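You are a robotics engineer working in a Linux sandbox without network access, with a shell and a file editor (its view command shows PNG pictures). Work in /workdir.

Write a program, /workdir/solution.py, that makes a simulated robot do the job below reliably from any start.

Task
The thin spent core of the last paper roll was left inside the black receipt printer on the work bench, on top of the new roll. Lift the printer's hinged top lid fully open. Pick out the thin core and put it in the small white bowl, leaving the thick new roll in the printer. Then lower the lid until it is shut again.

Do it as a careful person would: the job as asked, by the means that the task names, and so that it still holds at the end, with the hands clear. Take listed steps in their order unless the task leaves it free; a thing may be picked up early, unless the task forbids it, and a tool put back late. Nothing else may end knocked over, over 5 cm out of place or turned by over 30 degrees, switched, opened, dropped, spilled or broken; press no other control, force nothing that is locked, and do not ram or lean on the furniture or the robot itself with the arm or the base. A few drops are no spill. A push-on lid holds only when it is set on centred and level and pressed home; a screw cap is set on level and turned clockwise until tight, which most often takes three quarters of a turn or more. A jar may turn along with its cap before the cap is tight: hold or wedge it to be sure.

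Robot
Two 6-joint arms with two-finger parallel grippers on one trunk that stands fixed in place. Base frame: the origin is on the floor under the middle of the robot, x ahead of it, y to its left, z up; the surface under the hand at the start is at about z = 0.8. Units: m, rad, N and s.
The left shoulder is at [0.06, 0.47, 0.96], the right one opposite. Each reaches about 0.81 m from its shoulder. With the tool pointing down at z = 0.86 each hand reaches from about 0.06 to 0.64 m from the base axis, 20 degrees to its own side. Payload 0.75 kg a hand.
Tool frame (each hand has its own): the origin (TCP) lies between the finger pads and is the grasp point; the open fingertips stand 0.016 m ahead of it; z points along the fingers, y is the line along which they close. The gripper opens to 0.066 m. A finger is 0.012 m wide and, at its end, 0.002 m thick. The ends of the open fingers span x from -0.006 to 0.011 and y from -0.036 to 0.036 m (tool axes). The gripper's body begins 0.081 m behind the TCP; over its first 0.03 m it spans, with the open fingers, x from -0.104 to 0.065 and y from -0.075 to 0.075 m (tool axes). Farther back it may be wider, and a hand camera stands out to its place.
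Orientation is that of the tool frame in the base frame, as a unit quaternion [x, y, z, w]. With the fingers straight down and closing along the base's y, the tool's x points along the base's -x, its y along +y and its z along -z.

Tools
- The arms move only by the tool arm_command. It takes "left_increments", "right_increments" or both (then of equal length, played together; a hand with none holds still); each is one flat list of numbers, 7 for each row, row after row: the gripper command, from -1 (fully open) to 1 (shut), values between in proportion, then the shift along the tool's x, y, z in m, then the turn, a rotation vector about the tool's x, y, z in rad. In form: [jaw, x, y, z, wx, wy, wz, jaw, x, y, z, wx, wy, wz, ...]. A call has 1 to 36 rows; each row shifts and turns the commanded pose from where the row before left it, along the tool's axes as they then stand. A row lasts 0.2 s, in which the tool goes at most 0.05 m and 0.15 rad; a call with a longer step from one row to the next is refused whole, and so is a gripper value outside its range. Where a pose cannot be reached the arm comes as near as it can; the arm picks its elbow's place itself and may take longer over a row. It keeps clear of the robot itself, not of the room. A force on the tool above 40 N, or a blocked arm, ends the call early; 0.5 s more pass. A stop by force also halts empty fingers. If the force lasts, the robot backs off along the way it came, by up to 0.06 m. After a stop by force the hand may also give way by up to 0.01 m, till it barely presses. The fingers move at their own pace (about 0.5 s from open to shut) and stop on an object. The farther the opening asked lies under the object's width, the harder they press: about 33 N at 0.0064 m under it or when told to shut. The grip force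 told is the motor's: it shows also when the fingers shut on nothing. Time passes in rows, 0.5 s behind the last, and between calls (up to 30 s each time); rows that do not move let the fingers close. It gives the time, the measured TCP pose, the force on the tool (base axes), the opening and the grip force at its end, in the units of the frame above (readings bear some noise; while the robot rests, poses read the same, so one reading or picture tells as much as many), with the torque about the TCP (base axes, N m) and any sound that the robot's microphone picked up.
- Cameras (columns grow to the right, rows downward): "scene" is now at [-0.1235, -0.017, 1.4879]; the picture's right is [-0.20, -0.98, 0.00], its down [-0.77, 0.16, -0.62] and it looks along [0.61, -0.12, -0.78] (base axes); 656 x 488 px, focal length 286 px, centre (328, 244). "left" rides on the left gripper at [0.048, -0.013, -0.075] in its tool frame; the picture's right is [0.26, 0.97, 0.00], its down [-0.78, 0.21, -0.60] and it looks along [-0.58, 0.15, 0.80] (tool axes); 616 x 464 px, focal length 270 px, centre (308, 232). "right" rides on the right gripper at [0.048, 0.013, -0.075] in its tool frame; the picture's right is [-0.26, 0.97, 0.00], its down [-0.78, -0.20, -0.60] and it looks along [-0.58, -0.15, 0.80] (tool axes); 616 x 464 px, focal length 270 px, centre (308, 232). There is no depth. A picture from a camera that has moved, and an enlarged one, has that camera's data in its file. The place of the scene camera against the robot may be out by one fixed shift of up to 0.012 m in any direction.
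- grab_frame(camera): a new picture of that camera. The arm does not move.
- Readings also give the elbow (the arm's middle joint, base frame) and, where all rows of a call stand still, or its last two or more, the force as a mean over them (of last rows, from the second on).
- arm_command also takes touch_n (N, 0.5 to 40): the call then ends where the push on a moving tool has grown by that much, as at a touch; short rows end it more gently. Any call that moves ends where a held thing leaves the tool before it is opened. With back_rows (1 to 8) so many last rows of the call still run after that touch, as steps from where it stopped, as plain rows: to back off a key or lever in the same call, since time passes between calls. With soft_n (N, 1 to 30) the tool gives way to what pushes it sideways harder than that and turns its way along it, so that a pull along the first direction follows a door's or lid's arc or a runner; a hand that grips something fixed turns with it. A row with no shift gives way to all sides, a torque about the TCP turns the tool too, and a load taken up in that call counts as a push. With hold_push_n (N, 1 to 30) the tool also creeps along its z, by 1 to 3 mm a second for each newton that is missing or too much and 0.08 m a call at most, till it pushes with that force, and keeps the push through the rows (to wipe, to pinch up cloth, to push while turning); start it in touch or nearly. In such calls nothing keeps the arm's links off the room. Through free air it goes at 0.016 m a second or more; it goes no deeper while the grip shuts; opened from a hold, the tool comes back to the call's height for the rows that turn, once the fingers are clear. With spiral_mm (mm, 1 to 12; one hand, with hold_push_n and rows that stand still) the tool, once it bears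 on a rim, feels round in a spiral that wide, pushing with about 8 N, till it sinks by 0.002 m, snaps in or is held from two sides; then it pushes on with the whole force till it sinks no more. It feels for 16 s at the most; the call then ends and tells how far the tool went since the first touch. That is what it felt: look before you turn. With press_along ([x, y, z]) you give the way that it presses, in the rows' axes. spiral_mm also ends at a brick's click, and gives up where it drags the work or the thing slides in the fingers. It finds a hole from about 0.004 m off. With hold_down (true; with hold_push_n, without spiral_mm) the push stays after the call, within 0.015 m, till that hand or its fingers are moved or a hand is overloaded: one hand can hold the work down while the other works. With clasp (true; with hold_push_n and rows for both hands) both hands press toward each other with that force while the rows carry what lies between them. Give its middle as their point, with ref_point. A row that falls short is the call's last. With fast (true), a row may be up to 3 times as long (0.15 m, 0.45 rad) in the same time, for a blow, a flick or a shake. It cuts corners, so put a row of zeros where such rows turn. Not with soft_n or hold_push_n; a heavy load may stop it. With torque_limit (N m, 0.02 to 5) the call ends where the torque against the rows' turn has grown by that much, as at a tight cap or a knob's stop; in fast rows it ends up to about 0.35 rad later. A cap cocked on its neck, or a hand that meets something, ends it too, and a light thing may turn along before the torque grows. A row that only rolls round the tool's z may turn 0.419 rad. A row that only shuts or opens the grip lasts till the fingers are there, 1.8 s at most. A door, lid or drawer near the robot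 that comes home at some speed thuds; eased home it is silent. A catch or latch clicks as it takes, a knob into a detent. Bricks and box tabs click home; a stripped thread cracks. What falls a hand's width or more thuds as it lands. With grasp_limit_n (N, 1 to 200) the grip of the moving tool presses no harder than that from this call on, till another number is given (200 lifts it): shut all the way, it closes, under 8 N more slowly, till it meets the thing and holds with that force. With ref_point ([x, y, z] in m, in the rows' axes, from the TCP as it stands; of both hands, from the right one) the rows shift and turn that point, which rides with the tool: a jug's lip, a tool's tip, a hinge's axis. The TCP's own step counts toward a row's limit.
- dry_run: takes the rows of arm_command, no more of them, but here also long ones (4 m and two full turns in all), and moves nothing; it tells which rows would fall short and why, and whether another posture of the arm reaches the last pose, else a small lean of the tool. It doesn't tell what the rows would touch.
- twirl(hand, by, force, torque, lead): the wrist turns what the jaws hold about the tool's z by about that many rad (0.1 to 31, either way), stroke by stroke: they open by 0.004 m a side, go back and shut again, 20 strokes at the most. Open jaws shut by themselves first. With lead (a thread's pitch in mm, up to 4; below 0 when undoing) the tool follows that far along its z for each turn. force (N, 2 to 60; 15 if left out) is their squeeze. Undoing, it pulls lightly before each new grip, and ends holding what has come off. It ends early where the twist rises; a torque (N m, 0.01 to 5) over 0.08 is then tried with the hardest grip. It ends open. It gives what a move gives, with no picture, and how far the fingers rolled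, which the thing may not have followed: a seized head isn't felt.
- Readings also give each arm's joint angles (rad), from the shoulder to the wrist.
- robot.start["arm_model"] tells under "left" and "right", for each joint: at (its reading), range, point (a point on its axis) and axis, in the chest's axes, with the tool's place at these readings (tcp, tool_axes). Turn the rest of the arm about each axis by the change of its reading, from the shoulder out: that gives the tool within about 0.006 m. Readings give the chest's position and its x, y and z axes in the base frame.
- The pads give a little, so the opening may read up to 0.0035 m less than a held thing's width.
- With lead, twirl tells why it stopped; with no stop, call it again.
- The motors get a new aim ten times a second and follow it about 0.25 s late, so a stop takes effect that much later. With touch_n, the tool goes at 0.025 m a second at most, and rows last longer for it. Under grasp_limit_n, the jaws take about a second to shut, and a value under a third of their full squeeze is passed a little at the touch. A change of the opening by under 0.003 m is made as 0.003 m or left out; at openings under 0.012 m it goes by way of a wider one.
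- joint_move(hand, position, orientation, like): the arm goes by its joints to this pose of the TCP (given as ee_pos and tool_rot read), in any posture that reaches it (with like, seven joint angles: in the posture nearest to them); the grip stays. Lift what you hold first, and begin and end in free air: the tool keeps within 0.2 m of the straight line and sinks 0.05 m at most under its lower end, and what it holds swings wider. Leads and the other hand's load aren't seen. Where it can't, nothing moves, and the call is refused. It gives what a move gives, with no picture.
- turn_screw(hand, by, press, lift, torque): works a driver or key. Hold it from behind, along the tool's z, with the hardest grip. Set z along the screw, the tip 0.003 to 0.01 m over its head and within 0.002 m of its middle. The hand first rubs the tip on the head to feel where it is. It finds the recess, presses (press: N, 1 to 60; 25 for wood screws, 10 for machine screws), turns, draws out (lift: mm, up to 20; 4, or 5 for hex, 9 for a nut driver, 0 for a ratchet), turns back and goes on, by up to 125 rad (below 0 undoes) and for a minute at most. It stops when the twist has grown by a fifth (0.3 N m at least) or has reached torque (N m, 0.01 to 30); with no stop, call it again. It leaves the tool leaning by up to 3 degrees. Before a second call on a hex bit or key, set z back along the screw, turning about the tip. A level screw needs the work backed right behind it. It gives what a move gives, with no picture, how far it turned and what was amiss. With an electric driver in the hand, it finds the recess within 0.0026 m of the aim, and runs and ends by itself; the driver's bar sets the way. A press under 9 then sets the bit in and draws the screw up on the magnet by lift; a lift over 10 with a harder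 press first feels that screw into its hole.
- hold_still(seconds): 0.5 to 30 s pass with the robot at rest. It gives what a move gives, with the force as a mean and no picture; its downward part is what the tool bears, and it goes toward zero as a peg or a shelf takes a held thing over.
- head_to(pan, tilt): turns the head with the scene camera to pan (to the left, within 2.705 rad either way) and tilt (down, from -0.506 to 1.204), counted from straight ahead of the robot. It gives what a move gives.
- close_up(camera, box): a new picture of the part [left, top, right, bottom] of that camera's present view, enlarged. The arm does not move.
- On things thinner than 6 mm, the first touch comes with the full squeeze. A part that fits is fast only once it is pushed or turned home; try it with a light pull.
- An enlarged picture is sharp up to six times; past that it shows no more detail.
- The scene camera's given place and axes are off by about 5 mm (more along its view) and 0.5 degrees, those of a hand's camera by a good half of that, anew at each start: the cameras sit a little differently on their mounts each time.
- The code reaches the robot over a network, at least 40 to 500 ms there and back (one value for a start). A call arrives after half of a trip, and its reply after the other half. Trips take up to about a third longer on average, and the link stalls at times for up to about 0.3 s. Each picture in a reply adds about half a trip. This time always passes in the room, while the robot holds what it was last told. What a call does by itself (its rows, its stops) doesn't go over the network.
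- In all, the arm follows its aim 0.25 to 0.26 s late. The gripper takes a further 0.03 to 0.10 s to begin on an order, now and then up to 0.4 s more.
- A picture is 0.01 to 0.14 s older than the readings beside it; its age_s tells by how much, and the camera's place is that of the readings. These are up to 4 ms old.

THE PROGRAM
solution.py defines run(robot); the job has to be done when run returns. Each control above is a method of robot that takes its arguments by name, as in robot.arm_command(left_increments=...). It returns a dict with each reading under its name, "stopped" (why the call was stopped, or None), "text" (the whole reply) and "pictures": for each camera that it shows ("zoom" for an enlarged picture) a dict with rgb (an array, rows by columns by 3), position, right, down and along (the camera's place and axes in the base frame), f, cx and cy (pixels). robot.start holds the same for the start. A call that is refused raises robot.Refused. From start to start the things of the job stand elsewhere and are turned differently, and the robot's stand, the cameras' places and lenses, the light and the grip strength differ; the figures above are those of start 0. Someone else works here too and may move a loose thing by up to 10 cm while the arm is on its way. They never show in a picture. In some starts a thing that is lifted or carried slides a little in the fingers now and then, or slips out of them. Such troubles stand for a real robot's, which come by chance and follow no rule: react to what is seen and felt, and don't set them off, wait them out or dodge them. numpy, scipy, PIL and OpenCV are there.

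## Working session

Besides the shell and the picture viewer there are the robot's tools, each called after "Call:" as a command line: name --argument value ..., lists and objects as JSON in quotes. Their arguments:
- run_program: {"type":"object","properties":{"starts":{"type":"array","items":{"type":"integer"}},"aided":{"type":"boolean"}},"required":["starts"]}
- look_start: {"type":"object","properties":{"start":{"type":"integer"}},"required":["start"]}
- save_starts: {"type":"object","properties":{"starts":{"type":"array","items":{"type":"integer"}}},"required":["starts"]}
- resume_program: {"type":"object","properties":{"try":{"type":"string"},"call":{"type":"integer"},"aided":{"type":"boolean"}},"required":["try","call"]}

Start 0 reads:
t: 0.0
left_ee_pos: [0.3099, 0.1719, 1.1592]
left_tool_rot: [0.0, 1.0, 0.003, -0.003]
left_force: [0.5, -0.6, 0.3]
left_ft_torque: [0.0, 0.0, -0.01]
left_gripper_width: 0.0659
left_finger_force: 0.1
left_joint angles: [0.873, 0.185, 0.0, 0.991, 0.0, 1.976, 0.873]
left_elbow: [0.1331, 0.3831, 1.244]
right_ee_pos: [0.279, -0.0816, 1.158]
right_tool_rot: [0.0, 1.0, -0.005, -0.003]
right_force: [1.0, 2.1, 1.4]
right_ft_torque: [-0.06, 0.0, -0.01]
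right_gripper_width: 0.0659
right_finger_force: 0.1
right_joint angles: [1.058, 0.503, 0.0, 0.492, 0.0, 2.159, 1.056]
right_elbow: [0.156, -0.299, 1.1939]
chest position: [-0.0001, -0.0002, 0.9599]
chest axes: [[1.0, -0.0002, 0.0], [0.0002, 1.0, 0.0], [0.0, 0.0, 1.0]]
head pan, tilt: [-0.201, 0.899]
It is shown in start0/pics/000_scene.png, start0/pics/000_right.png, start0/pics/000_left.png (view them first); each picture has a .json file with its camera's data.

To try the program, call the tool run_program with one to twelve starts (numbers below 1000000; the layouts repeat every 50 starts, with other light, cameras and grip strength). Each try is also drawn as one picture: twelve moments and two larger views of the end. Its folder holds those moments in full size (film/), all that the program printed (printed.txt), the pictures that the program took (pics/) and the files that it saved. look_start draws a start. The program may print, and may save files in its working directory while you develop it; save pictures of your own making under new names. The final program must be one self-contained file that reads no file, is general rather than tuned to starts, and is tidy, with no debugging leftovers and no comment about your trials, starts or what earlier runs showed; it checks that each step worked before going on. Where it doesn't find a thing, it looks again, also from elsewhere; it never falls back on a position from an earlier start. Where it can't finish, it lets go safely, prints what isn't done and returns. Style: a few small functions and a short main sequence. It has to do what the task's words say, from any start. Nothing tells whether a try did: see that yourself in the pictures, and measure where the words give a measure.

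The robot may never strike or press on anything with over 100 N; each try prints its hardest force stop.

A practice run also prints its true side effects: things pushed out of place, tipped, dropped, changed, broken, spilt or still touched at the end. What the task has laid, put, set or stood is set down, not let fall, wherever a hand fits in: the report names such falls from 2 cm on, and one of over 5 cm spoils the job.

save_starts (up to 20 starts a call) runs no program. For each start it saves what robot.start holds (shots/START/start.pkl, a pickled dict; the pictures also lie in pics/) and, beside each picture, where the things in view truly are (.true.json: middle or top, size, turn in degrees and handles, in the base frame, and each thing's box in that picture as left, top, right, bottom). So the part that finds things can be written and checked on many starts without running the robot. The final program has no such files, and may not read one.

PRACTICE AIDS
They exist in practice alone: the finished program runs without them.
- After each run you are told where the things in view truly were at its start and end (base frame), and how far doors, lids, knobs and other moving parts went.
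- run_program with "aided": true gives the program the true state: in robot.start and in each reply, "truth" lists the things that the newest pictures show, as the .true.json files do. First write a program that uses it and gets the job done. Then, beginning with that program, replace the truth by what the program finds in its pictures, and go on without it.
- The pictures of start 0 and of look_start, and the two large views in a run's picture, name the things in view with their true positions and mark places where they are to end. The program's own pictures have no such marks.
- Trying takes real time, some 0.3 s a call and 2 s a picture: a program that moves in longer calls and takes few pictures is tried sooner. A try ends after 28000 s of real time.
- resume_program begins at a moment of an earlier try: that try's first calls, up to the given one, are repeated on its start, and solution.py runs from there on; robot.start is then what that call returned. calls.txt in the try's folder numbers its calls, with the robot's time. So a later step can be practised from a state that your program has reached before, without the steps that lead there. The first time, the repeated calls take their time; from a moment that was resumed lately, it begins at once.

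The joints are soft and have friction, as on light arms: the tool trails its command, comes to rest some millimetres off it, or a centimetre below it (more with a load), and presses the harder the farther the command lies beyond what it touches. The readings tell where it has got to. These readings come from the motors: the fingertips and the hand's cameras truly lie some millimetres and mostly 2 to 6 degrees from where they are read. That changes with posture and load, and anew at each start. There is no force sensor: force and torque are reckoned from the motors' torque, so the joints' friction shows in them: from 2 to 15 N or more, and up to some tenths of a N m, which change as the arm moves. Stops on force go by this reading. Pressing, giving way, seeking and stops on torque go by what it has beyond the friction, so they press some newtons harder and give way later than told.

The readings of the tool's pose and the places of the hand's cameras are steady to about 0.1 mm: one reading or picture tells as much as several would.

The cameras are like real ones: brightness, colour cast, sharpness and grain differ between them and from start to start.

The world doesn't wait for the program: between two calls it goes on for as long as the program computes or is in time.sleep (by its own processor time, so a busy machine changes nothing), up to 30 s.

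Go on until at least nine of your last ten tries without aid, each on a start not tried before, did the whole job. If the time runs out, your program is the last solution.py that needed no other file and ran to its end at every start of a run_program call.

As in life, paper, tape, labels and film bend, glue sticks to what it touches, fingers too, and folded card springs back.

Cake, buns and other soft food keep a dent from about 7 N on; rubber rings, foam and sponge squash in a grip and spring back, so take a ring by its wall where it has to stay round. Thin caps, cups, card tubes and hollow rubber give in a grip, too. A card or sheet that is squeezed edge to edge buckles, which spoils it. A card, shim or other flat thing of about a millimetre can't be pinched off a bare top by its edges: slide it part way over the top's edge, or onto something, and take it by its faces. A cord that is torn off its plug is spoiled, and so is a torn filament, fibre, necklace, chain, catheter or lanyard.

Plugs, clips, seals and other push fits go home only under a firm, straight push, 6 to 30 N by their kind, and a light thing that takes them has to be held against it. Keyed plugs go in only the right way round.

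```bash
cd /workdir; ls -laR . | head -50; cat start0/pics/*.json; nproc; free -g; python3 -c "import cv2, scipy, numpy; print(cv2.__version__, scipy.__version__, numpy.__version__)"
```

```text
.:
total 16
drwxr-xr-x  4 agent agent 4096 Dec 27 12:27 .
drwxr-xr-x 22 root  root  4096 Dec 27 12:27 ..
drwxr-xr-x  2 agent agent 4096 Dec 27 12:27 pics
drwxr-xr-x  3 agent agent 4096 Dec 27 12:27 start0

./pics:
total 8
drwxr-xr-x 2 agent agent 4096 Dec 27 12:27 .
drwxr-xr-x 4 agent agent 4096 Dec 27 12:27 ..

./start0:
total 12
drwxr-xr-x 3 agent agent 4096 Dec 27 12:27 .
drwxr-xr-x 4 agent agent 4096 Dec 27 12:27 ..
drwxr-xr-x 2 agent agent 4096 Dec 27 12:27 pics

./start0/pics:
total 1412
drwxr-xr-x 2 agent agent   4096 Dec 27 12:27 .
drwxr-xr-x 3 agent agent   4096 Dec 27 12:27 ..
-rw-r--r-- 1 agent agent    195 Jan  1  1970 000_left.json
-rw-r--r-- 1 agent agent 472493 Jan  1  1970 000_left.png
-rw-r--r-- 1 agent agent    198 Jan  1  1970 000_right.json
-rw-r--r-- 1 agent agent 471218 Jan  1  1970 000_right.png
-rw-r--r-- 1 agent agent    198 Jan  1  1970 000_scene.json
-rw-r--r-- 1 agent agent 471326 Jan  1  1970 000_scene.png
{"position": [0.2618, 0.161, 1.2345], "right": [-0.257, 0.9664, 0.0088], "down": [0.7798, 0.202, 0.5924], "along": [0.5708, 0.1591, -0.8055], "f": 270.2, "cx": 308.0, "cy": 232.0, "age_s": 0.029}{"position": [0.2309, -0.0669, 1.2324], "right": [0.2543, 0.967, -0.0126], "down": [0.7798, -0.1974, 0.594], "along": [0.572, -0.1609, -0.8043], "f": 270.2, "cx": 308.0, "cy": 232.0, "age_s": 0.051}{"position": [-0.1235, -0.017, 1.4879], "right": [-0.1997, -0.9799, 0.0], "down": [-0.7672, 0.1563, -0.622], "along": [0.6095, -0.1242, -0.783], "f": 285.6, "cx": 328.0, "cy": 244.0, "age_s": 0.034}2
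               total        used        free      shared  buff/cache   available
Mem:               3           0           3           0           0           3
Swap:              0           0           0
4.12.0 1.16.1 2.3.5
```

View /workdir/start0/pics/000_scene.png

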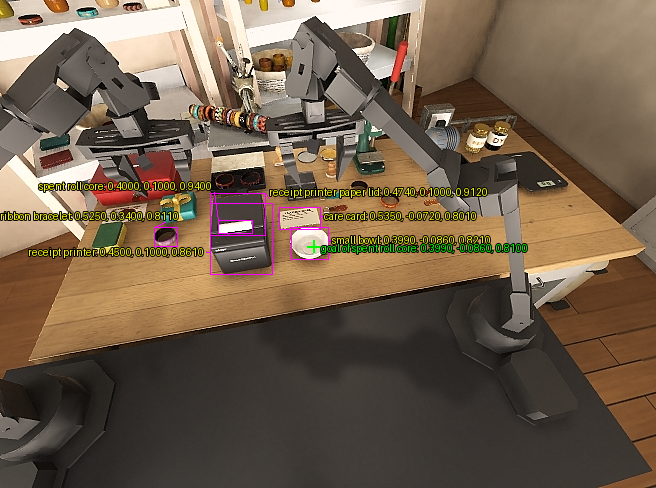

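View /workdir/start0/pics/000_right.png

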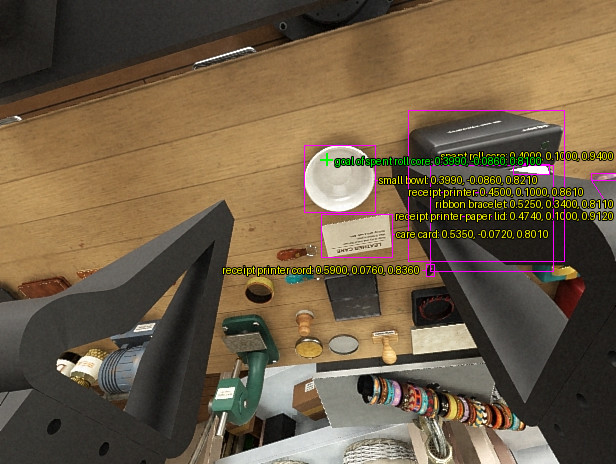

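View /workdir/start0/pics/000_left.png

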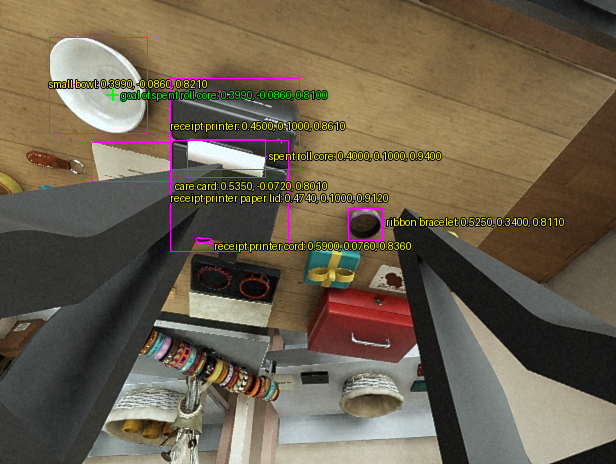

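Call:
save_starts --starts '[0,1,2,3,4,5,6,7,8,9,10,11,12,13,14,15,16,17,18,19]'

```text
shots/0: start.pkl, pics/000_scene.true.json, pics/000_right.true.json, pics/000_left.true.json
shots/1: start.pkl, pics/000_scene.true.json, pics/000_right.true.json, pics/000_left.true.json
shots/2: start.pkl, pics/000_scene.true.json, pics/000_right.true.json, pics/000_left.true.json
shots/3: start.pkl, pics/000_scene.true.json, pics/000_right.true.json, pics/000_left.true.json
shots/4: start.pkl, pics/000_scene.true.json, pics/000_right.true.json, pics/000_left.true.json
shots/5: start.pkl, pics/000_scene.true.json, pics/000_right.true.json, pics/000_left.true.json
shots/6: start.pkl, pics/000_scene.true.json, pics/000_right.true.json, pics/000_left.true.json
shots/7: start.pkl, pics/000_scene.true.json, pics/000_right.true.json, pics/000_left.true.json
shots/8: start.pkl, pics/000_scene.true.json, pics/000_right.true.json, pics/000_left.true.json
shots/9: start.pkl, pics/000_scene.true.json, pics/000_right.true.json, pics/000_left.true.json
shots/10: start.pkl, pics/000_scene.true.json, pics/000_right.true.json, pics/000_left.true.json
shots/11: start.pkl, pics/000_scene.true.json, pics/000_right.true.json, pics/000_left.true.json
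shots/12: start.pkl, pics/000_scene.true.json, pics/000_right.true.json, pics/000_left.true.json
shots/13: start.pkl, pics/000_scene.true.json, pics/000_right.true.json, pics/000_left.true.json
shots/14: start.pkl, pics/000_scene.true.json, pics/000_right.true.json, pics/000_left.true.json
shots/15: start.pkl, pics/000_scene.true.json, pics/000_right.true.json, pics/000_left.true.json
shots/16: start.pkl, pics/000_scene.true.json, pics/000_right.true.json, pics/000_left.true.json
shots/17: start.pkl, pics/000_scene.true.json, pics/000_right.true.json, pics/000_left.true.json
shots/18: start.pkl, pics/000_scene.true.json, pics/000_right.true.json, pics/000_left.true.json
shots/19: start.pkl, pics/000_scene.true.json, pics/000_right.true.json, pics/000_left.true.json
```

Call:
look_start --start 1

```text
t: 0.0
left_ee_pos: [0.3089, 0.2831, 1.1596]
left_tool_rot: [0.0, 1.0, 0.004, -0.003]
left_force: [0.2, 0.2, 0.8]
left_ft_torque: [-0.01, 0.04, 0.03]
left_gripper_width: 0.0659
left_finger_force: 0.0
left_joint angles: [0.644, -0.103, 0.0, 1.353, 0.0, 1.902, 0.644]
left_elbow: [0.0829, 0.4529, 1.2649]
right_ee_pos: [0.3005, -0.4704, 1.1583]
right_tool_rot: [0.002, 1.0, -0.001, -0.003]
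right_force: [-0.1, -0.9, 0.1]
right_ft_torque: [0.03, -0.05, 0.01]
right_gripper_width: 0.0659
right_finger_force: 0.1
right_joint angles: [0.0, -0.337, 0.0, 1.583, -0.002, 1.901, 0.003]
right_elbow: [0.0169, -0.4701, 1.2631]
chest position: [0.0001, 0.0, 0.9602]
chest axes: [[1.0, 0.0, 0.0], [0.0, 1.0, 0.0], [0.0, 0.0, 1.0]]
head pan, tilt: [0.159, 0.763]
pictures: runs/002_start1/pics/000_scene.png, runs/002_start1/pics/000_right.png, runs/002_start1/pics/000_left.png
```

```bash
cd /workdir; cat shots/0/pics/000_scene.true.json; echo; ls shots/0/pics; python3 -c "
import pickle
s=pickle.load(open('shots/0/start.pkl','rb'))
for k,v in s.items():
    if k=='pictures':
        for c,p in v.items(): print(c,{kk:(vv if kk!='rgb' else vv.shape) for kk,vv in p.items()})
    else: print(k,v)
"
```

```text
{"time_s": 0.0, "things": [{"name": "receipt printer paper lid", "centre": [0.474, 0.1, 0.912], "handles": [[0.396, 0.1, 0.926]], "moves": "turns", "axis": [0.0, 1.0, 0.0], "pivot": [0.545, 0.1, 0.902], "now": -0.0, "shut_open": [0.0, 95.0], "box": [210, 193, 265, 235]}, {"name": "spent roll core", "centre": [0.4, 0.1, 0.94], "size": [0.08, 0.022, 0.022], "yaw": -90.0, "tilt": 0, "foot_top_z": [0.929, 0.951], "box": [218, 220, 252, 233]}, {"name": "small bowl", "centre": [0.399, -0.086, 0.821], "size": [0.11, 0.107, 0.041], "yaw": -53.0, "tilt": 0, "foot_top_z": [0.8, 0.841], "box": [291, 227, 328, 259]}, {"name": "receipt printer", "centre": [0.45, 0.1, 0.861], "size": [0.14, 0.19, 0.122], "yaw": -90.0, "tilt": 0, "foot_top_z": [0.8, 0.922], "box": [210, 203, 272, 274]}, {"name": "receipt printer cord", "centre": [0.59, 0.076, 0.836], "corners": [[0.627, 0.054, 0.835], [0.618, 0.1, 0.831], [0.549, 0.1, 0.82], [0.571, 0.043, 0.874]], "top_z": 0.874}, {"name": "care card",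 "centre": [0.535, -0.072, 0.801], "size": [0.127, 0.076, 0.002], "yaw": -90.0, "tilt": 0, "foot_top_z": [0.8, 0.802], "box": [279, 207, 320, 229]}, {"name": "ribbon bracelet", "centre": [0.525, 0.34, 0.811], "size": [0.062, 0.062, 0.022], "yaw": -90.0, "tilt": 0, "foot_top_z": [0.8, 0.822], "box": [154, 227, 177, 246]}]}
000_left.json
000_left.png
000_left.true.json
000_right.json
000_right.png
000_right.true.json
000_scene.json
000_scene.png
000_scene.true.json
stopped None
text t: 0.0
left_ee_pos: [0.3099, 0.1719, 1.1592]
left_tool_rot: [0.0, 1.0, 0.003, -0.003]
left_force: [0.5, -0.6, 0.3]
left_ft_torque: [0.0, 0.0, -0.01]
left_gripper_width: 0.0659
left_finger_force: 0.1
left_joint angles: [0.873, 0.185, 0.0, 0.991, 0.0, 1.976, 0.873]
left_elbow: [0.1331, 0.3831, 1.244]
right_ee_pos: [0.279, -0.0816, 1.158]
right_tool_rot: [0.0, 1.0, -0.005, -0.003]
right_force: [1.0, 2.1, 1.4]
right_ft_torque: [-0.06, 0.0, -0.01]
right_gripper_width: 0.0659
right_finger_force: 0.1
right_joint angles: [1.058, 0.503, 0.0, 0.492, 0.0, 2.159, 1.056]
right_elbow: [0.156, -0.299, 1.1939]
chest position: [-0.0001, -0.0002, 0.9599]
chest axes: [[1.0, -0.0002, 0.0], [0.0002, 1.0, 0.0], [0.0, 0.0, 1.0]]
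head pan, tilt: [-0.201, 0.899]
t 0.0
left_ee_pos [0.3099, 0.1719, 1.1592]
left_tool_rot [0.0, 1.0, 0.003, -0.003]
left_force [0.5, -0.6, 0.3]
left_ft_torque [0.0, 0.0, -0.01]
left_gripper_width 0.0659
left_finger_force 0.1
left_joint angles [0.873, 0.185, 0.0, 0.991, 0.0, 1.976, 0.873]
left_elbow [0.1331, 0.3831, 1.244]
right_ee_pos [0.279, -0.0816, 1.158]
right_tool_rot [0.0, 1.0, -0.005, -0.003]
right_force [1.0, 2.1, 1.4]
right_ft_torque [-0.06, 0.0, -0.01]
right_gripper_width 0.0659
right_finger_force 0.1
right_joint angles [1.058, 0.503, 0.0, 0.492, 0.0, 2.159, 1.056]
right_elbow [0.156, -0.299, 1.1939]
chest position [-0.0001, -0.0002, 0.9599]
chest axes [[1.0, -0.0002, 0.0], [0.0002, 1.0, 0.0], [0.0, 0.0, 1.0]]
head pan, tilt [-0.201, 0.899]
scene {'position': array([-0.1235, -0.017 ,  1.4879]), 'right': array([-0.1997, -0.9799,  0.    ]), 'down': array([-0.7672,  0.1563, -0.622 ]), 'along': array([ 0.6095, -0.1242, -0.783 ]), 'f': 285.6, 'cx': 328.0, 'cy': 244.0, 'age_s': 0.034, 'rgb': (488, 656, 3)}
right {'position': array([ 0.2309, -0.0669,  1.2324]), 'right': array([ 0.2543,  0.967 , -0.0126]), 'down': array([ 0.7798, -0.1974,  0.594 ]), 'along': array([ 0.572 , -0.1609, -0.8043]), 'f': 270.2, 'cx': 308.0, 'cy': 232.0, 'age_s': 0.051, 'rgb': (464, 616, 3)}
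left {'position': array([0.2618, 0.161 , 1.2345]), 'right': array([-0.257 ,  0.9664,  0.0088]), 'down': array([0.7798, 0.202 , 0.5924]), 'along': array([ 0.5708,  0.1591, -0.8055]), 'f': 270.2, 'cx': 308.0, 'cy': 232.0, 'age_s': 0.029, 'rgb': (464, 616, 3)}
arm_model {'left': {'at': [0.87301, 0.18518, 0.0, 0.99152, 0.00052, 1.97519, 0.87284], 'range': [[-3.05433, 3.05433], [-1.81514, 1.22173], [0.0, 0.0], [0.03491, 3.10669], [-3.05433, 3.05433], [-1.8326, 2.19911], [-3.05433, 3.05433]], 'point': [[0.06, 0.47, -0.048], [0.06, 0.47, 0.0], [0.06, 0.47, 0.0], [0.1331, 0.3828, 0.2839], [0.2518, 0.2413, 0.3607], [0.3111, 0.1706, 0.3991], [0.3104, 0.1714, 0.2944]], 'axis': [[0.0, 0.0, -1.0], [0.7662, 0.6426, 0.0], [0.0, 0.0, 0.0], [0.7662, 0.6426, 0.0], [-0.5933, 0.7075, -0.384], [0.7664, 0.6424, -0.0006], [0.0071, -0.0076, 0.9999]], 'slides': [False, False, False, False, False, False, False], 'tcp': [0.3098, 0.1721, 0.1994], 'tool_axes': [[-1.0, -0.0005, 0.0063], [-0.0005, 1.0, 0.0076], [-0.0063, 0.0076, -1.0]]}, 'right': {'at': [1.05784, 0.50231, 0.0, 0.49236, 0.0, 2.15915, 1.05627], 'range': [[-3.05433, 3.05433], [-1.81514, 1.22173], [0.0, 0.0], [0.03491, 3.10669], [-3.05433, 3.05433], [-1.8326, 2.19911], [-3.05433, 3.05433]], 'point': [[0.06, -0.47, -0.0481], [0.06, -0.47, 0.0], [0.06, -0.47, 0.0], [0.1565, -0.2987, 0.2343], [0.2388, -0.1525, 0.3432], [0.28, -0.0794, 0.3977], [0.2793, -0.0806, 0.2929]], 'axis': [[0.0, 0.0, 1.0], [-0.8713, 0.4907, 0.0], [0.0, 0.0, 0.0], [-0.8713, 0.4907, 0.0], [0.4115, 0.7307, 0.5447], [-0.8713, 0.4907, 0.0001], [-0.0061, -0.0107, -0.9999]], 'slides': [False, False, False, False, False, False, False], 'tcp': [0.2788, -0.0816, 0.1979], 'tool_axes': [[-1.0, -0.0009, 0.0053], [-0.001, 0.9999, -0.0107], [-0.0053, -0.0107, -0.9999]]}}
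```

View /workdir/runs/002_start1/pics/000_scene.png

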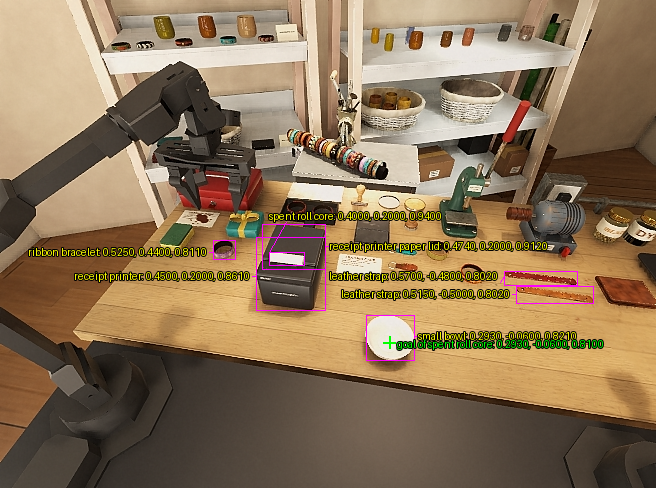

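```bash
cd /workdir; cat > truth.py <<'E'
import json,glob,sys,pickle
for s in range(int(sys.argv[1]),int(sys.argv[2])):
    T={}
    for c in ['scene','left','right']:
        try:
            for t in json.load(open(f'shots/{s}/pics/000_{c}.true.json'))['things']: T[t['name']]=t
        except Exception as e: pass
    st=pickle.load(open(f'shots/{s}/start.pkl','rb'))
    print(s, st['left_ee_pos'], st['right_ee_pos'], st['head pan, tilt'])
    for n in T:
        if 'printer' in n and 'cord' not in n or 'core' in n or 'bowl' in n or 'roll' in n:
            print('   ',{k:v for k,v in T[n].items() if k not in('box','moves','shut_open','tilt','foot_top_z')})
E
python3 truth.py 0 20
```

```text
0 [0.3099, 0.1719, 1.1592] [0.279, -0.0816, 1.158] [-0.201, 0.899]
    {'name': 'receipt printer paper lid', 'centre': [0.474, 0.1, 0.912], 'handles': [[0.396, 0.1, 0.926]], 'axis': [0.0, 1.0, 0.0], 'pivot': [0.545, 0.1, 0.902], 'now': -0.0}
    {'name': 'spent roll core', 'centre': [0.4, 0.1, 0.94], 'size': [0.08, 0.022, 0.022], 'yaw': -90.0}
    {'name': 'small bowl', 'centre': [0.399, -0.086, 0.821], 'size': [0.11, 0.107, 0.041], 'yaw': -53.0}
    {'name': 'receipt printer', 'centre': [0.45, 0.1, 0.861], 'size': [0.14, 0.19, 0.122], 'yaw': -90.0}
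1 [0.3089, 0.2831, 1.1596] [0.3005, -0.4704, 1.1583] [0.159, 0.763]
    {'name': 'receipt printer paper lid', 'centre': [0.474, 0.2, 0.912], 'handles': [[0.396, 0.2, 0.926]], 'axis': [0.0, 1.0, 0.0], 'pivot': [0.545, 0.2, 0.902], 'now': -0.0}
    {'name': 'spent roll core', 'centre': [0.4, 0.2, 0.94], 'size': [0.08, 0.022, 0.022], 'yaw': -90.0}
    {'name': 'small bowl', 'centre': [0.293, -0.06, 0.821], 'size': [0.11, 0.107, 0.041], 'yaw': -88.0}
    {'name': 'receipt printer', 'centre': [0.45, 0.2, 0.861], 'size': [0.14, 0.19, 0.122], 'yaw': -90.0}
2 [0.2956, 0.1963, 1.1596] [0.3004, -0.4704, 1.1581] [-0.148, 0.815]
    {'name': 'receipt printer paper lid', 'centre': [0.524, 0.2, 0.912], 'handles': [[0.446, 0.2, 0.926]], 'axis': [0.0, 1.0, 0.0], 'pivot': [0.595, 0.2, 0.902], 'now': -0.0}
    {'name': 'spent roll core', 'centre': [0.45, 0.2, 0.94], 'size': [0.08, 0.022, 0.022], 'yaw': -90.0}
    {'name': 'small bowl', 'centre': [0.408, -0.119, 0.821], 'size': [0.11, 0.107, 0.041], 'yaw': -19.0}
    {'name': 'receipt printer', 'centre': [0.5, 0.2, 0.861], 'size': [0.14, 0.19, 0.122], 'yaw': -90.0}
3 [0.3077, 0.1756, 1.1592] [0.275, -0.0935, 1.1588] [0.227, 0.92]
    {'name': 'receipt printer paper lid', 'centre': [0.524, 0.15, 0.912], 'handles': [[0.446, 0.15, 0.926]], 'axis': [0.0, 1.0, 0.0], 'pivot': [0.595, 0.15, 0.902], 'now': -0.0}
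    {'name': 'spent roll core', 'centre': [0.45, 0.15, 0.94], 'size': [0.08, 0.022, 0.022], 'yaw': -90.0}
    {'name': 'small bowl', 'centre': [0.479, -0.206, 0.821], 'size': [0.11, 0.107, 0.041], 'yaw': -154.0}
    {'name': 'receipt printer', 'centre': [0.5, 0.15, 0.861], 'size': [0.14, 0.19, 0.122], 'yaw': -90.0}
4 [0.2982, 0.1913, 1.1595] [0.3005, -0.4707, 1.1586] [0.133, 0.735]
    {'name': 'receipt printer paper lid', 'centre': [0.474, 0.15, 0.912], 'handles': [[0.396, 0.15, 0.926]], 'axis': [0.0, 1.0, 0.0], 'pivot': [0.545, 0.15, 0.902], 'now': -0.0}
    {'name': 'spent roll core', 'centre': [0.4, 0.15, 0.94], 'size': [0.08, 0.022, 0.022], 'yaw': -90.0}
    {'name': 'small bowl', 'centre': [0.399, -0.021, 0.821], 'size': [0.11, 0.107, 0.041], 'yaw': 82.0}
    {'name': 'receipt printer', 'centre': [0.45, 0.15, 0.861], 'size': [0.14, 0.19, 0.122], 'yaw': -90.0}
5 [0.3087, 0.2831, 1.1598] [0.3003, -0.47, 1.1587] [0.307, 0.74]
    {'name': 'receipt printer paper lid', 'centre': [0.474, 0.2, 0.912], 'handles': [[0.396, 0.2, 0.926]], 'axis': [0.0, 1.0, 0.0], 'pivot': [0.545, 0.2, 0.902], 'now': -0.0}
    {'name': 'spent roll core', 'centre': [0.4, 0.2, 0.94], 'size': [0.08, 0.022, 0.022], 'yaw': -90.0}
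    {'name': 'small bowl', 'centre': [0.296, -0.091, 0.821], 'size': [0.11, 0.107, 0.041], 'yaw': 4.0}
    {'name': 'receipt printer', 'centre': [0.45, 0.2, 0.861], 'size': [0.14, 0.19, 0.122], 'yaw': -90.0}
6 [0.2731, 0.2265, 1.1597] [0.3007, -0.47, 1.1583] [-0.152, 0.916]
    {'name': 'receipt printer paper lid', 'centre': [0.474, 0.15, 0.912], 'handles': [[0.396, 0.15, 0.926]], 'axis': [0.0, 1.0, 0.0], 'pivot': [0.545, 0.15, 0.902], 'now': -0.0}
    {'name': 'spent roll core', 'centre': [0.4, 0.15, 0.94], 'size': [0.08, 0.022, 0.022], 'yaw': -90.0}
    {'name': 'small bowl', 'centre': [0.256, -0.139, 0.821], 'size': [0.11, 0.107, 0.041], 'yaw': 2.0}
    {'name': 'receipt printer', 'centre': [0.45, 0.15, 0.861], 'size': [0.14, 0.19, 0.122], 'yaw': -90.0}
7 [0.2859, 0.2099, 1.1591] [0.3007, -0.4698, 1.1583] [0.077, 0.702]
    {'name': 'receipt printer paper lid', 'centre': [0.474, 0.15, 0.912], 'handles': [[0.396, 0.15, 0.926]], 'axis': [0.0, 1.0, 0.0], 'pivot': [0.545, 0.15, 0.902], 'now': -0.0}
    {'name': 'spent roll core', 'centre': [0.4, 0.15, 0.94], 'size': [0.08, 0.022, 0.022], 'yaw': -90.0}
    {'name': 'small bowl', 'centre': [0.392, -0.156, 0.821], 'size': [0.11, 0.107, 0.041], 'yaw': -177.0}
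    {'name': 'receipt printer', 'centre': [0.45, 0.15, 0.861], 'size': [0.14, 0.19, 0.122], 'yaw': -90.0}
8 [0.2619, 0.1262, 1.1581] [0.273, -0.0995, 1.1581] [-0.089, 0.895]
    {'name': 'receipt printer paper lid', 'centre': [0.474, 0.1, 0.912], 'handles': [[0.396, 0.1, 0.926]], 'axis': [0.0, 1.0, 0.0], 'pivot': [0.545, 0.1, 0.902], 'now': -0.0}
    {'name': 'spent roll core', 'centre': [0.4, 0.1, 0.94], 'size': [0.08, 0.022, 0.022], 'yaw': -90.0}
    {'name': 'small bowl', 'centre': [0.392, -0.131, 0.821], 'size': [0.11, 0.107, 0.041], 'yaw': -54.0}
    {'name': 'receipt printer', 'centre': [0.45, 0.1, 0.861], 'size': [0.14, 0.19, 0.122], 'yaw': -90.0}
9 [0.3058, 0.1802, 1.1587] [0.3003, -0.4705, 1.1582] [0.161, 0.726]
    {'name': 'receipt printer paper lid', 'centre': [0.474, 0.15, 0.912], 'handles': [[0.396, 0.15, 0.926]], 'axis': [0.0, 1.0, 0.0], 'pivot': [0.545, 0.15, 0.902], 'now': -0.0}
    {'name': 'spent roll core', 'centre': [0.4, 0.15, 0.94], 'size': [0.08, 0.022, 0.022], 'yaw': -90.0}
    {'name': 'small bowl', 'centre': [0.476, -0.15, 0.821], 'size': [0.11, 0.107, 0.041], 'yaw': 175.0}
    {'name': 'receipt printer', 'centre': [0.45, 0.15, 0.861], 'size': [0.14, 0.19, 0.122], 'yaw': -90.0}
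10 [0.3035, 0.1823, 1.1589] [0.2681, -0.1108, 1.159] [-0.262, 0.764]
    {'name': 'receipt printer paper lid', 'centre': [0.474, 0.1, 0.912], 'handles': [[0.396, 0.1, 0.926]], 'axis': [0.0, 1.0, 0.0], 'pivot': [0.545, 0.1, 0.902], 'now': -0.0}
    {'name': 'spent roll core', 'centre': [0.4, 0.1, 0.94], 'size': [0.08, 0.022, 0.022], 'yaw': -90.0}
    {'name': 'small bowl', 'centre': [0.361, -0.207, 0.821], 'size': [0.11, 0.107, 0.041], 'yaw': 164.0}
    {'name': 'receipt printer', 'centre': [0.45, 0.1, 0.861], 'size': [0.14, 0.19, 0.122], 'yaw': -90.0}
11 [0.3063, 0.179, 1.1588] [0.276, -0.0887, 1.1584] [0.173, 0.899]
    {'name': 'receipt printer paper lid', 'centre': [0.474, 0.15, 0.912], 'handles': [[0.396, 0.15, 0.926]], 'axis': [0.0, 1.0, 0.0], 'pivot': [0.545, 0.15, 0.902], 'now': -0.0}
    {'name': 'spent roll core', 'centre': [0.4, 0.15, 0.94], 'size': [0.08, 0.022, 0.022], 'yaw': -90.0}
    {'name': 'small bowl', 'centre': [0.407, -0.217, 0.821], 'size': [0.11, 0.107, 0.041], 'yaw': 75.0}
    {'name': 'receipt printer', 'centre': [0.45, 0.15, 0.861], 'size': [0.14, 0.19, 0.122], 'yaw': -90.0}
12 [0.3126, 0.2783, 1.1599] [0.3005, -0.4699, 1.1588] [0.19, 0.979]
    {'name': 'receipt printer paper lid', 'centre': [0.474, 0.2, 0.912], 'handles': [[0.396, 0.2, 0.926]], 'axis': [0.0, 1.0, 0.0], 'pivot': [0.545, 0.2, 0.902], 'now': -0.0}
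    {'name': 'spent roll core', 'centre': [0.4, 0.2, 0.94], 'size': [0.08, 0.022, 0.022], 'yaw': -90.0}
    {'name': 'small bowl', 'centre': [0.293, -0.05, 0.821], 'size': [0.11, 0.107, 0.041], 'yaw': 105.0}
    {'name': 'receipt printer', 'centre': [0.45, 0.2, 0.861], 'size': [0.14, 0.19, 0.122], 'yaw': -90.0}
13 [0.2718, 0.1026, 1.1584] [0.2768, -0.0875, 1.1579] [0.005, 0.855]
    {'name': 'receipt printer paper lid', 'centre': [0.474, 0.1, 0.912], 'handles': [[0.396, 0.1, 0.926]], 'axis': [0.0, 1.0, 0.0], 'pivot': [0.545, 0.1, 0.902], 'now': -0.0}
    {'name': 'spent roll core', 'centre': [0.4, 0.1, 0.94], 'size': [0.08, 0.022, 0.022], 'yaw': -90.0}
    {'name': 'small bowl', 'centre': [0.415, -0.29, 0.821], 'size': [0.11, 0.107, 0.041], 'yaw': -163.0}
    {'name': 'receipt printer', 'centre': [0.45, 0.1, 0.861], 'size': [0.14, 0.19, 0.122], 'yaw': -90.0}
14 [0.2911, 0.2027, 1.1835] [0.3004, -0.47, 1.1577] [0.405, 0.86]
    {'name': 'receipt printer paper lid', 'centre': [0.474, 0.15, 0.912], 'handles': [[0.396, 0.15, 0.926]], 'axis': [0.0, 1.0, 0.0], 'pivot': [0.545, 0.15, 0.902], 'now': -0.0}
    {'name': 'spent roll core', 'centre': [0.4, 0.15, 0.94], 'size': [0.08, 0.022, 0.022], 'yaw': -90.0}
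    {'name': 'small bowl', 'centre': [0.343, -0.034, 0.821], 'size': [0.11, 0.107, 0.041], 'yaw': -107.0}
    {'name': 'receipt printer', 'centre': [0.45, 0.15, 0.861], 'size': [0.14, 0.19, 0.122], 'yaw': -90.0}
15 [0.2588, 0.1314, 1.1587] [0.3005, -0.47, 1.1581] [-0.007, 0.757]
    {'name': 'receipt printer paper lid', 'centre': [0.474, 0.15, 0.912], 'handles': [[0.396, 0.15, 0.926]], 'axis': [0.0, 1.0, 0.0], 'pivot': [0.545, 0.15, 0.902], 'now': -0.0}
    {'name': 'spent roll core', 'centre': [0.4, 0.15, 0.94], 'size': [0.08, 0.022, 0.022], 'yaw': -90.0}
    {'name': 'small bowl', 'centre': [0.387, -0.234, 0.821], 'size': [0.11, 0.107, 0.041], 'yaw': -59.0}
    {'name': 'receipt printer', 'centre': [0.45, 0.15, 0.861], 'size': [0.14, 0.19, 0.122], 'yaw': -90.0}
16 [0.3005, 0.1875, 1.1593] [0.2786, -0.0807, 1.1585] [0.093, 0.695]
    {'name': 'receipt printer paper lid', 'centre': [0.474, 0.1, 0.912], 'handles': [[0.396, 0.1, 0.926]], 'axis': [0.0, 1.0, 0.0], 'pivot': [0.545, 0.1, 0.902], 'now': -0.0}
    {'name': 'spent roll core', 'centre': [0.4, 0.1, 0.94], 'size': [0.08, 0.022, 0.022], 'yaw': -90.0}
    {'name': 'small bowl', 'centre': [0.301, -0.192, 0.821], 'size': [0.11, 0.107, 0.041], 'yaw': -103.0}
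    {'name': 'receipt printer', 'centre': [0.45, 0.1, 0.861], 'size': [0.14, 0.19, 0.122], 'yaw': -90.0}
17 [0.3032, 0.1834, 1.1595] [0.2642, -0.1197, 1.1587] [-0.187, 0.73]
    {'name': 'receipt printer paper lid', 'centre': [0.524, 0.1, 0.912], 'handles': [[0.446, 0.1, 0.926]], 'axis': [0.0, 1.0, 0.0], 'pivot': [0.595, 0.1, 0.902], 'now': -0.0}
    {'name': 'spent roll core', 'centre': [0.45, 0.1, 0.94], 'size': [0.08, 0.022, 0.022], 'yaw': -90.0}
    {'name': 'small bowl', 'centre': [0.436, -0.258, 0.821], 'size': [0.11, 0.107, 0.041], 'yaw': 89.0}
    {'name': 'receipt printer', 'centre': [0.5, 0.1, 0.861], 'size': [0.14, 0.19, 0.122], 'yaw': -90.0}
18 [0.2616, 0.1265, 1.1588] [0.273, -0.0983, 1.1583] [-0.03, 0.794]
    {'name': 'receipt printer paper lid', 'centre': [0.474, 0.1, 0.912], 'handles': [[0.396, 0.1, 0.926]], 'axis': [0.0, 1.0, 0.0], 'pivot': [0.545, 0.1, 0.902], 'now': -0.0}
    {'name': 'spent roll core', 'centre': [0.4, 0.1, 0.94], 'size': [0.08, 0.022, 0.022], 'yaw': -90.0}
    {'name': 'small bowl', 'centre': [0.352, -0.172, 0.821], 'size': [0.11, 0.107, 0.041], 'yaw': 3.0}
    {'name': 'receipt printer', 'centre': [0.45, 0.1, 0.861], 'size': [0.14, 0.19, 0.122], 'yaw': -90.0}
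19 [0.3058, 0.2862, 1.1602] [0.3005, -0.47, 1.1579] [-0.012, 0.737]
    {'name': 'receipt printer paper lid', 'centre': [0.474, 0.2, 0.912], 'handles': [[0.396, 0.2, 0.926]], 'axis': [0.0, 1.0, 0.0], 'pivot': [0.545, 0.2, 0.902], 'now': -0.0}
    {'name': 'spent roll core', 'centre': [0.4, 0.2, 0.94], 'size': [0.08, 0.022, 0.022], 'yaw': -90.0}
    {'name': 'small bowl', 'centre': [0.375, 0.019, 0.821], 'size': [0.11, 0.107, 0.041], 'yaw': 1.0}
    {'name': 'receipt printer', 'centre': [0.45, 0.2, 0.861], 'size': [0.14, 0.19, 0.122], 'yaw': -90.0}
```

```bash
cd /workdir; mkdir -p v; python3 -c "
from PIL import Image
ims=[Image.open(f'shots/{s}/pics/000_scene.png') for s in range(12)]
W=Image.new('RGB',(656*3,488*4))
for i,m in enumerate(ims): W.paste(m,((i%3)*656,(i//3)*488))
W.save('v/a.png')
"
```

```text
(no output)
```

View /workdir/v/a.png

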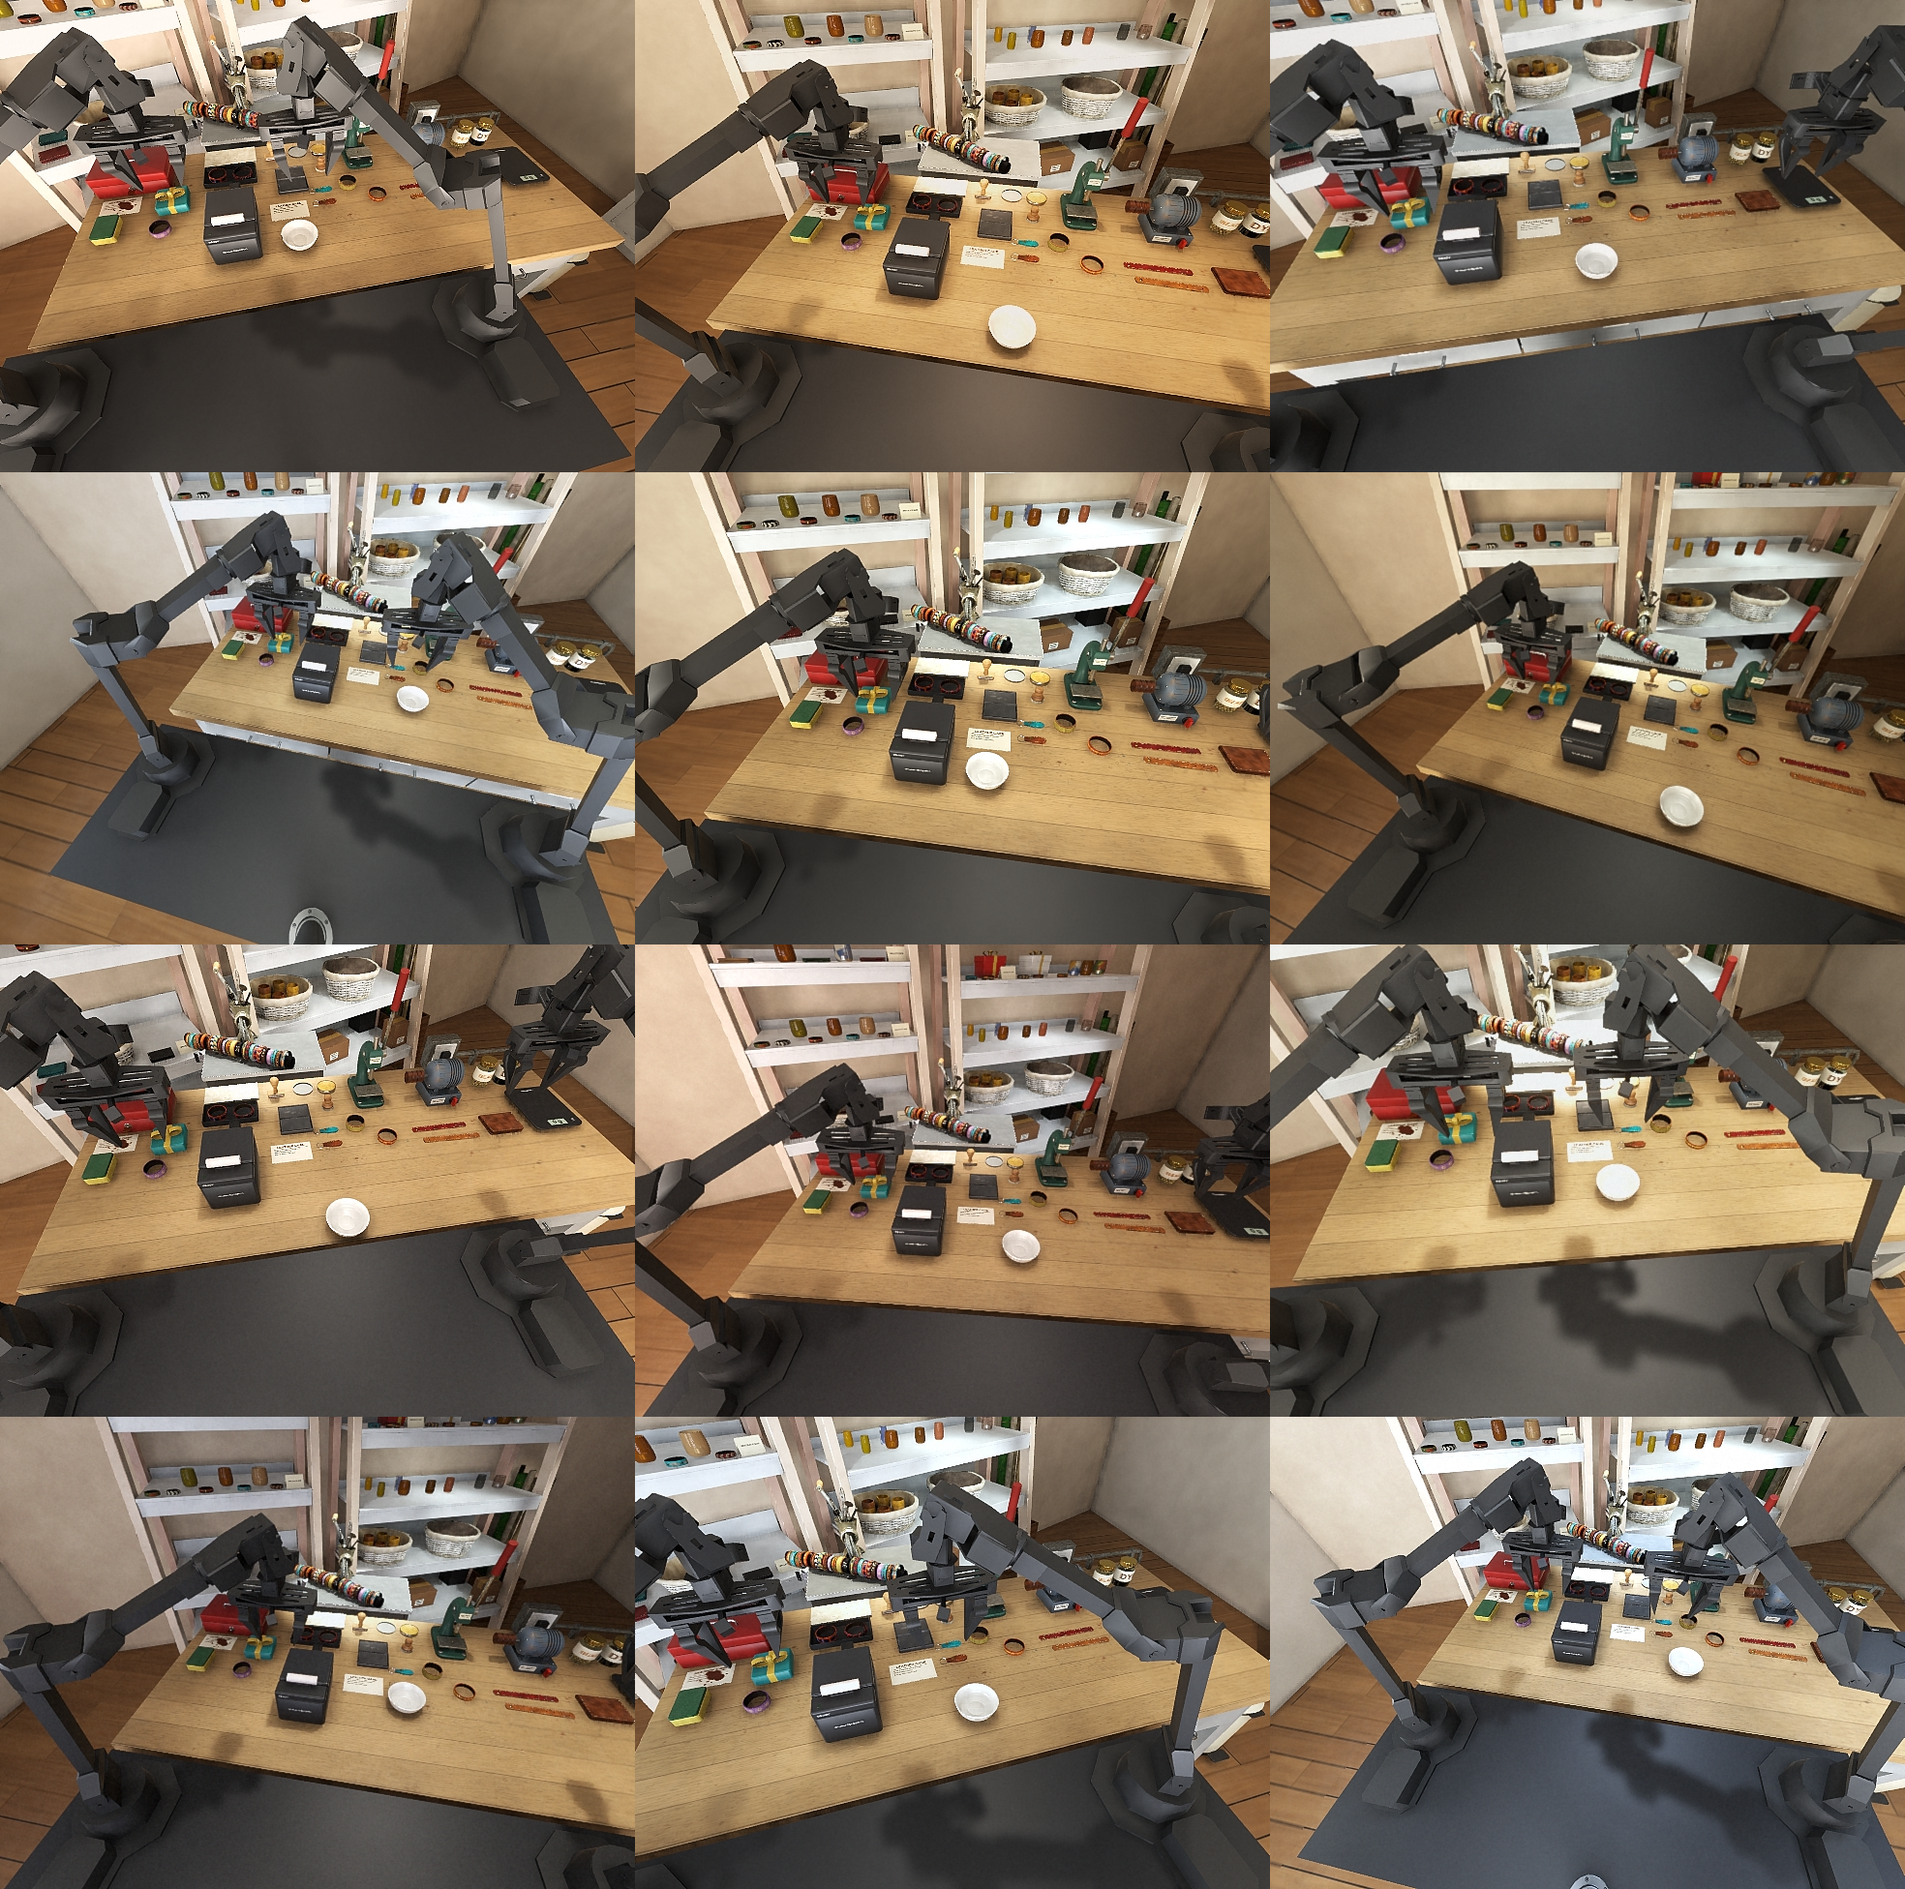

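```bash
cd /workdir; cat > solution.py <<'E'
import numpy as np
def proj(p,X):
    d=np.array(X)-p['position']
    return p['cx']+p['f']*d@p['right']/(d@p['along']), p['cy']+p['f']*d@p['down']/(d@p['along'])
def run(robot):
    s=robot.start
    for t in s['truth'] if isinstance(s['truth'],list) else s['truth'].items(): print(t)
    for c in ['scene','left','right']:
        u,v=proj(s['pictures'][c],[0.44,0.1,0.89])
        h=55 if c=='scene' else 100
        r=robot.close_up(camera=c,box=[int(u-h),int(v-h),int(u+h),int(v+h)])
        print(r['text'], r.keys(), {k:(v if k!='rgb' else v.shape) for k,v in r['pictures']['zoom'].items()})
    r=robot.hold_still(seconds=2)
    print(r['text'])
    r=robot.grab_frame(camera='scene')
    print(r['text'], r['truth'])
E
```

```text
(no output)
```

Call:
run_program --starts '[0]' --aided true

```text
start 0: the program ran to its end; ended at 3 s after 5 calls; force stops 0; side effects: none; picture: runs/003_start0/film.png
truly, at the start (base frame, m): receipt printer paper lid middle [0.474, 0.1, 0.912], turned to -0.0 degrees (shut 0.0, open 95.0); spent roll core middle [0.4, 0.1, 0.94], turned -90.0 degrees; small bowl middle [0.399, -0.086, 0.821], turned -53.0 degrees; receipt printer middle [0.45, 0.1, 0.861], turned -90.0 degrees; receipt printer cord middle [0.59, 0.076, 0.836]; care card middle [0.535, -0.072, 0.801], turned -90.0 degrees; ribbon bracelet middle [0.525, 0.34, 0.811], turned -90.0 degrees
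truly, at the end (base frame, m): receipt printer paper lid middle [0.474, 0.1, 0.912], turned to -0.0 degrees (shut 0.0, open 95.0); spent roll core middle [0.4, 0.1, 0.94], turned -90.0 degrees; small bowl middle [0.399, -0.086, 0.821], turned -53.0 degrees; receipt printer middle [0.45, 0.1, 0.861], turned -90.0 degrees; receipt printer cord middle [0.59, 0.076, 0.836]; care card middle [0.535, -0.072, 0.801], turned -90.0 degrees; ribbon bracelet middle [0.525, 0.34, 0.811], turned -90.0 degrees
truly, parts that move: receipt printer paper lid turns from 0 (shut) to 95 (open) degrees: -0 at the start, -0 to -0 on the way, -0 at the end
 , 0.2017, 0.5936]), 'along': array([ 0.5717,  0.1601, -0.8047]), 'f': 626.8, 'cx': 491.3, 'cy': 364.2, 'age_s': 0.051, 'rgb': (464, 616, 3)}
2.32 times; it has an f, cx and cy of its own dict_keys(['stopped', 'text', '2.32 times; it has an f, cx and cy of its own', 'truth', 'pictures']) {'position': array([ 0.231 , -0.0672,  1.2325]), 'right': array([ 0.255 ,  0.9669, -0.014 ]), 'down': array([ 0.7794, -0.1968,  0.5948]), 'along': array([ 0.5724, -0.1626, -0.8038]), 'f': 626.8, 'cx': -63.2, 'cy': 357.3, 'age_s': 0.053, 'rgb': (464, 616, 3)}
t: 3.1
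left_ee_pos: [0.3098, 0.1719, 1.1592]
left_tool_rot: [0.0, 1.0, 0.004, -0.002]
left_force: [-0.3, 1.1, 0.0]
left_mean force: [-0.02, 1.03, -0.89]
left_ft_torque: [-0.08, 0.04, -0.05]
left_gripper_width: 0.0659
left_finger_force: 0.1
left_joint angles: [0.874, 0.185, 0.0, 0.991, -0.002, 1.976, 0.873]
left_elbow: [0.1331, 0.3831, 1.244]
right_ee_pos: [0.2787, -0.0821, 1.1586]
right_tool_rot: [0.0, 1.0, -0.006, -0.002]
right_force: [-7.7, -12.5, -12.6]
right_mean force: [-8.06, -14.71, -14.33]
right_ft_torque: [0.34, -0.12, 0.06]
right_gripper_width: 0.0659
right_finger_force: 0.0
right_joint angles: [1.058, 0.503, 0.0, 0.489, -0.002, 2.162, 1.056]
right_elbow: [0.156, -0.299, 1.1939]
chest position: [-0.0001, -0.0002, 0.9599]
chest axes: [[1.0, 0.0, 0.0], [0.0, 1.0, 0.0], [0.0, 0.0, 1.0]]
head pan, tilt: [-0.201, 0.899]
taken [{'name': 'receipt printer paper lid', 'centre': [0.474, 0.1, 0.912], 'handles': [[0.396, 0.1, 0.926]], 'moves': 'turns', 'axis': [0.0, 1.0, 0.0], 'pivot': [0.545, 0.1, 0.902], 'now': -0.0, 'shut_open': [0.0, 95.0]}, {'name': 'spent roll core', 'centre': [0.4, 0.1, 0.94], 'size': [0.08, 0.022, 0.022], 'yaw': -90.0, 'tilt': 0, 'foot_top_z': [0.929, 0.951]}, {'name': 'small bowl', 'centre': [0.399, -0.086, 0.821], 'size': [0.11, 0.107, 0.041], 'yaw': -53.0, 'tilt': 0, 'foot_top_z': [0.8, 0.841]}, {'name': 'receipt printer', 'centre': [0.45, 0.1, 0.861], 'size': [0.14, 0.19, 0.122], 'yaw': -90.0, 'tilt': 0, 'foot_top_z': [0.8, 0.922]}, {'name': 'receipt printer cord', 'centre': [0.59, 0.076, 0.836], 'corners': [[0.627, 0.054, 0.835], [0.618, 0.1, 0.831], [0.549, 0.1, 0.82], [0.571, 0.043, 0.874]], 'top_z': 0.874}, {'name': 'care card', 'centre': [0.535, -0.072, 0.801], 'size': [0.127, 0.076, 0.002], 'yaw': -90.0, 'tilt': 0, 'foot_top_z': [0.8, 0.802]}, {'name':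 'ribbon bracelet', 'centre': [0.525, 0.34, 0.811], 'size': [0.062, 0.062, 0.022], 'yaw': -90.0, 'tilt': 0, 'foot_top_z': [0.8, 0.822]}]
```

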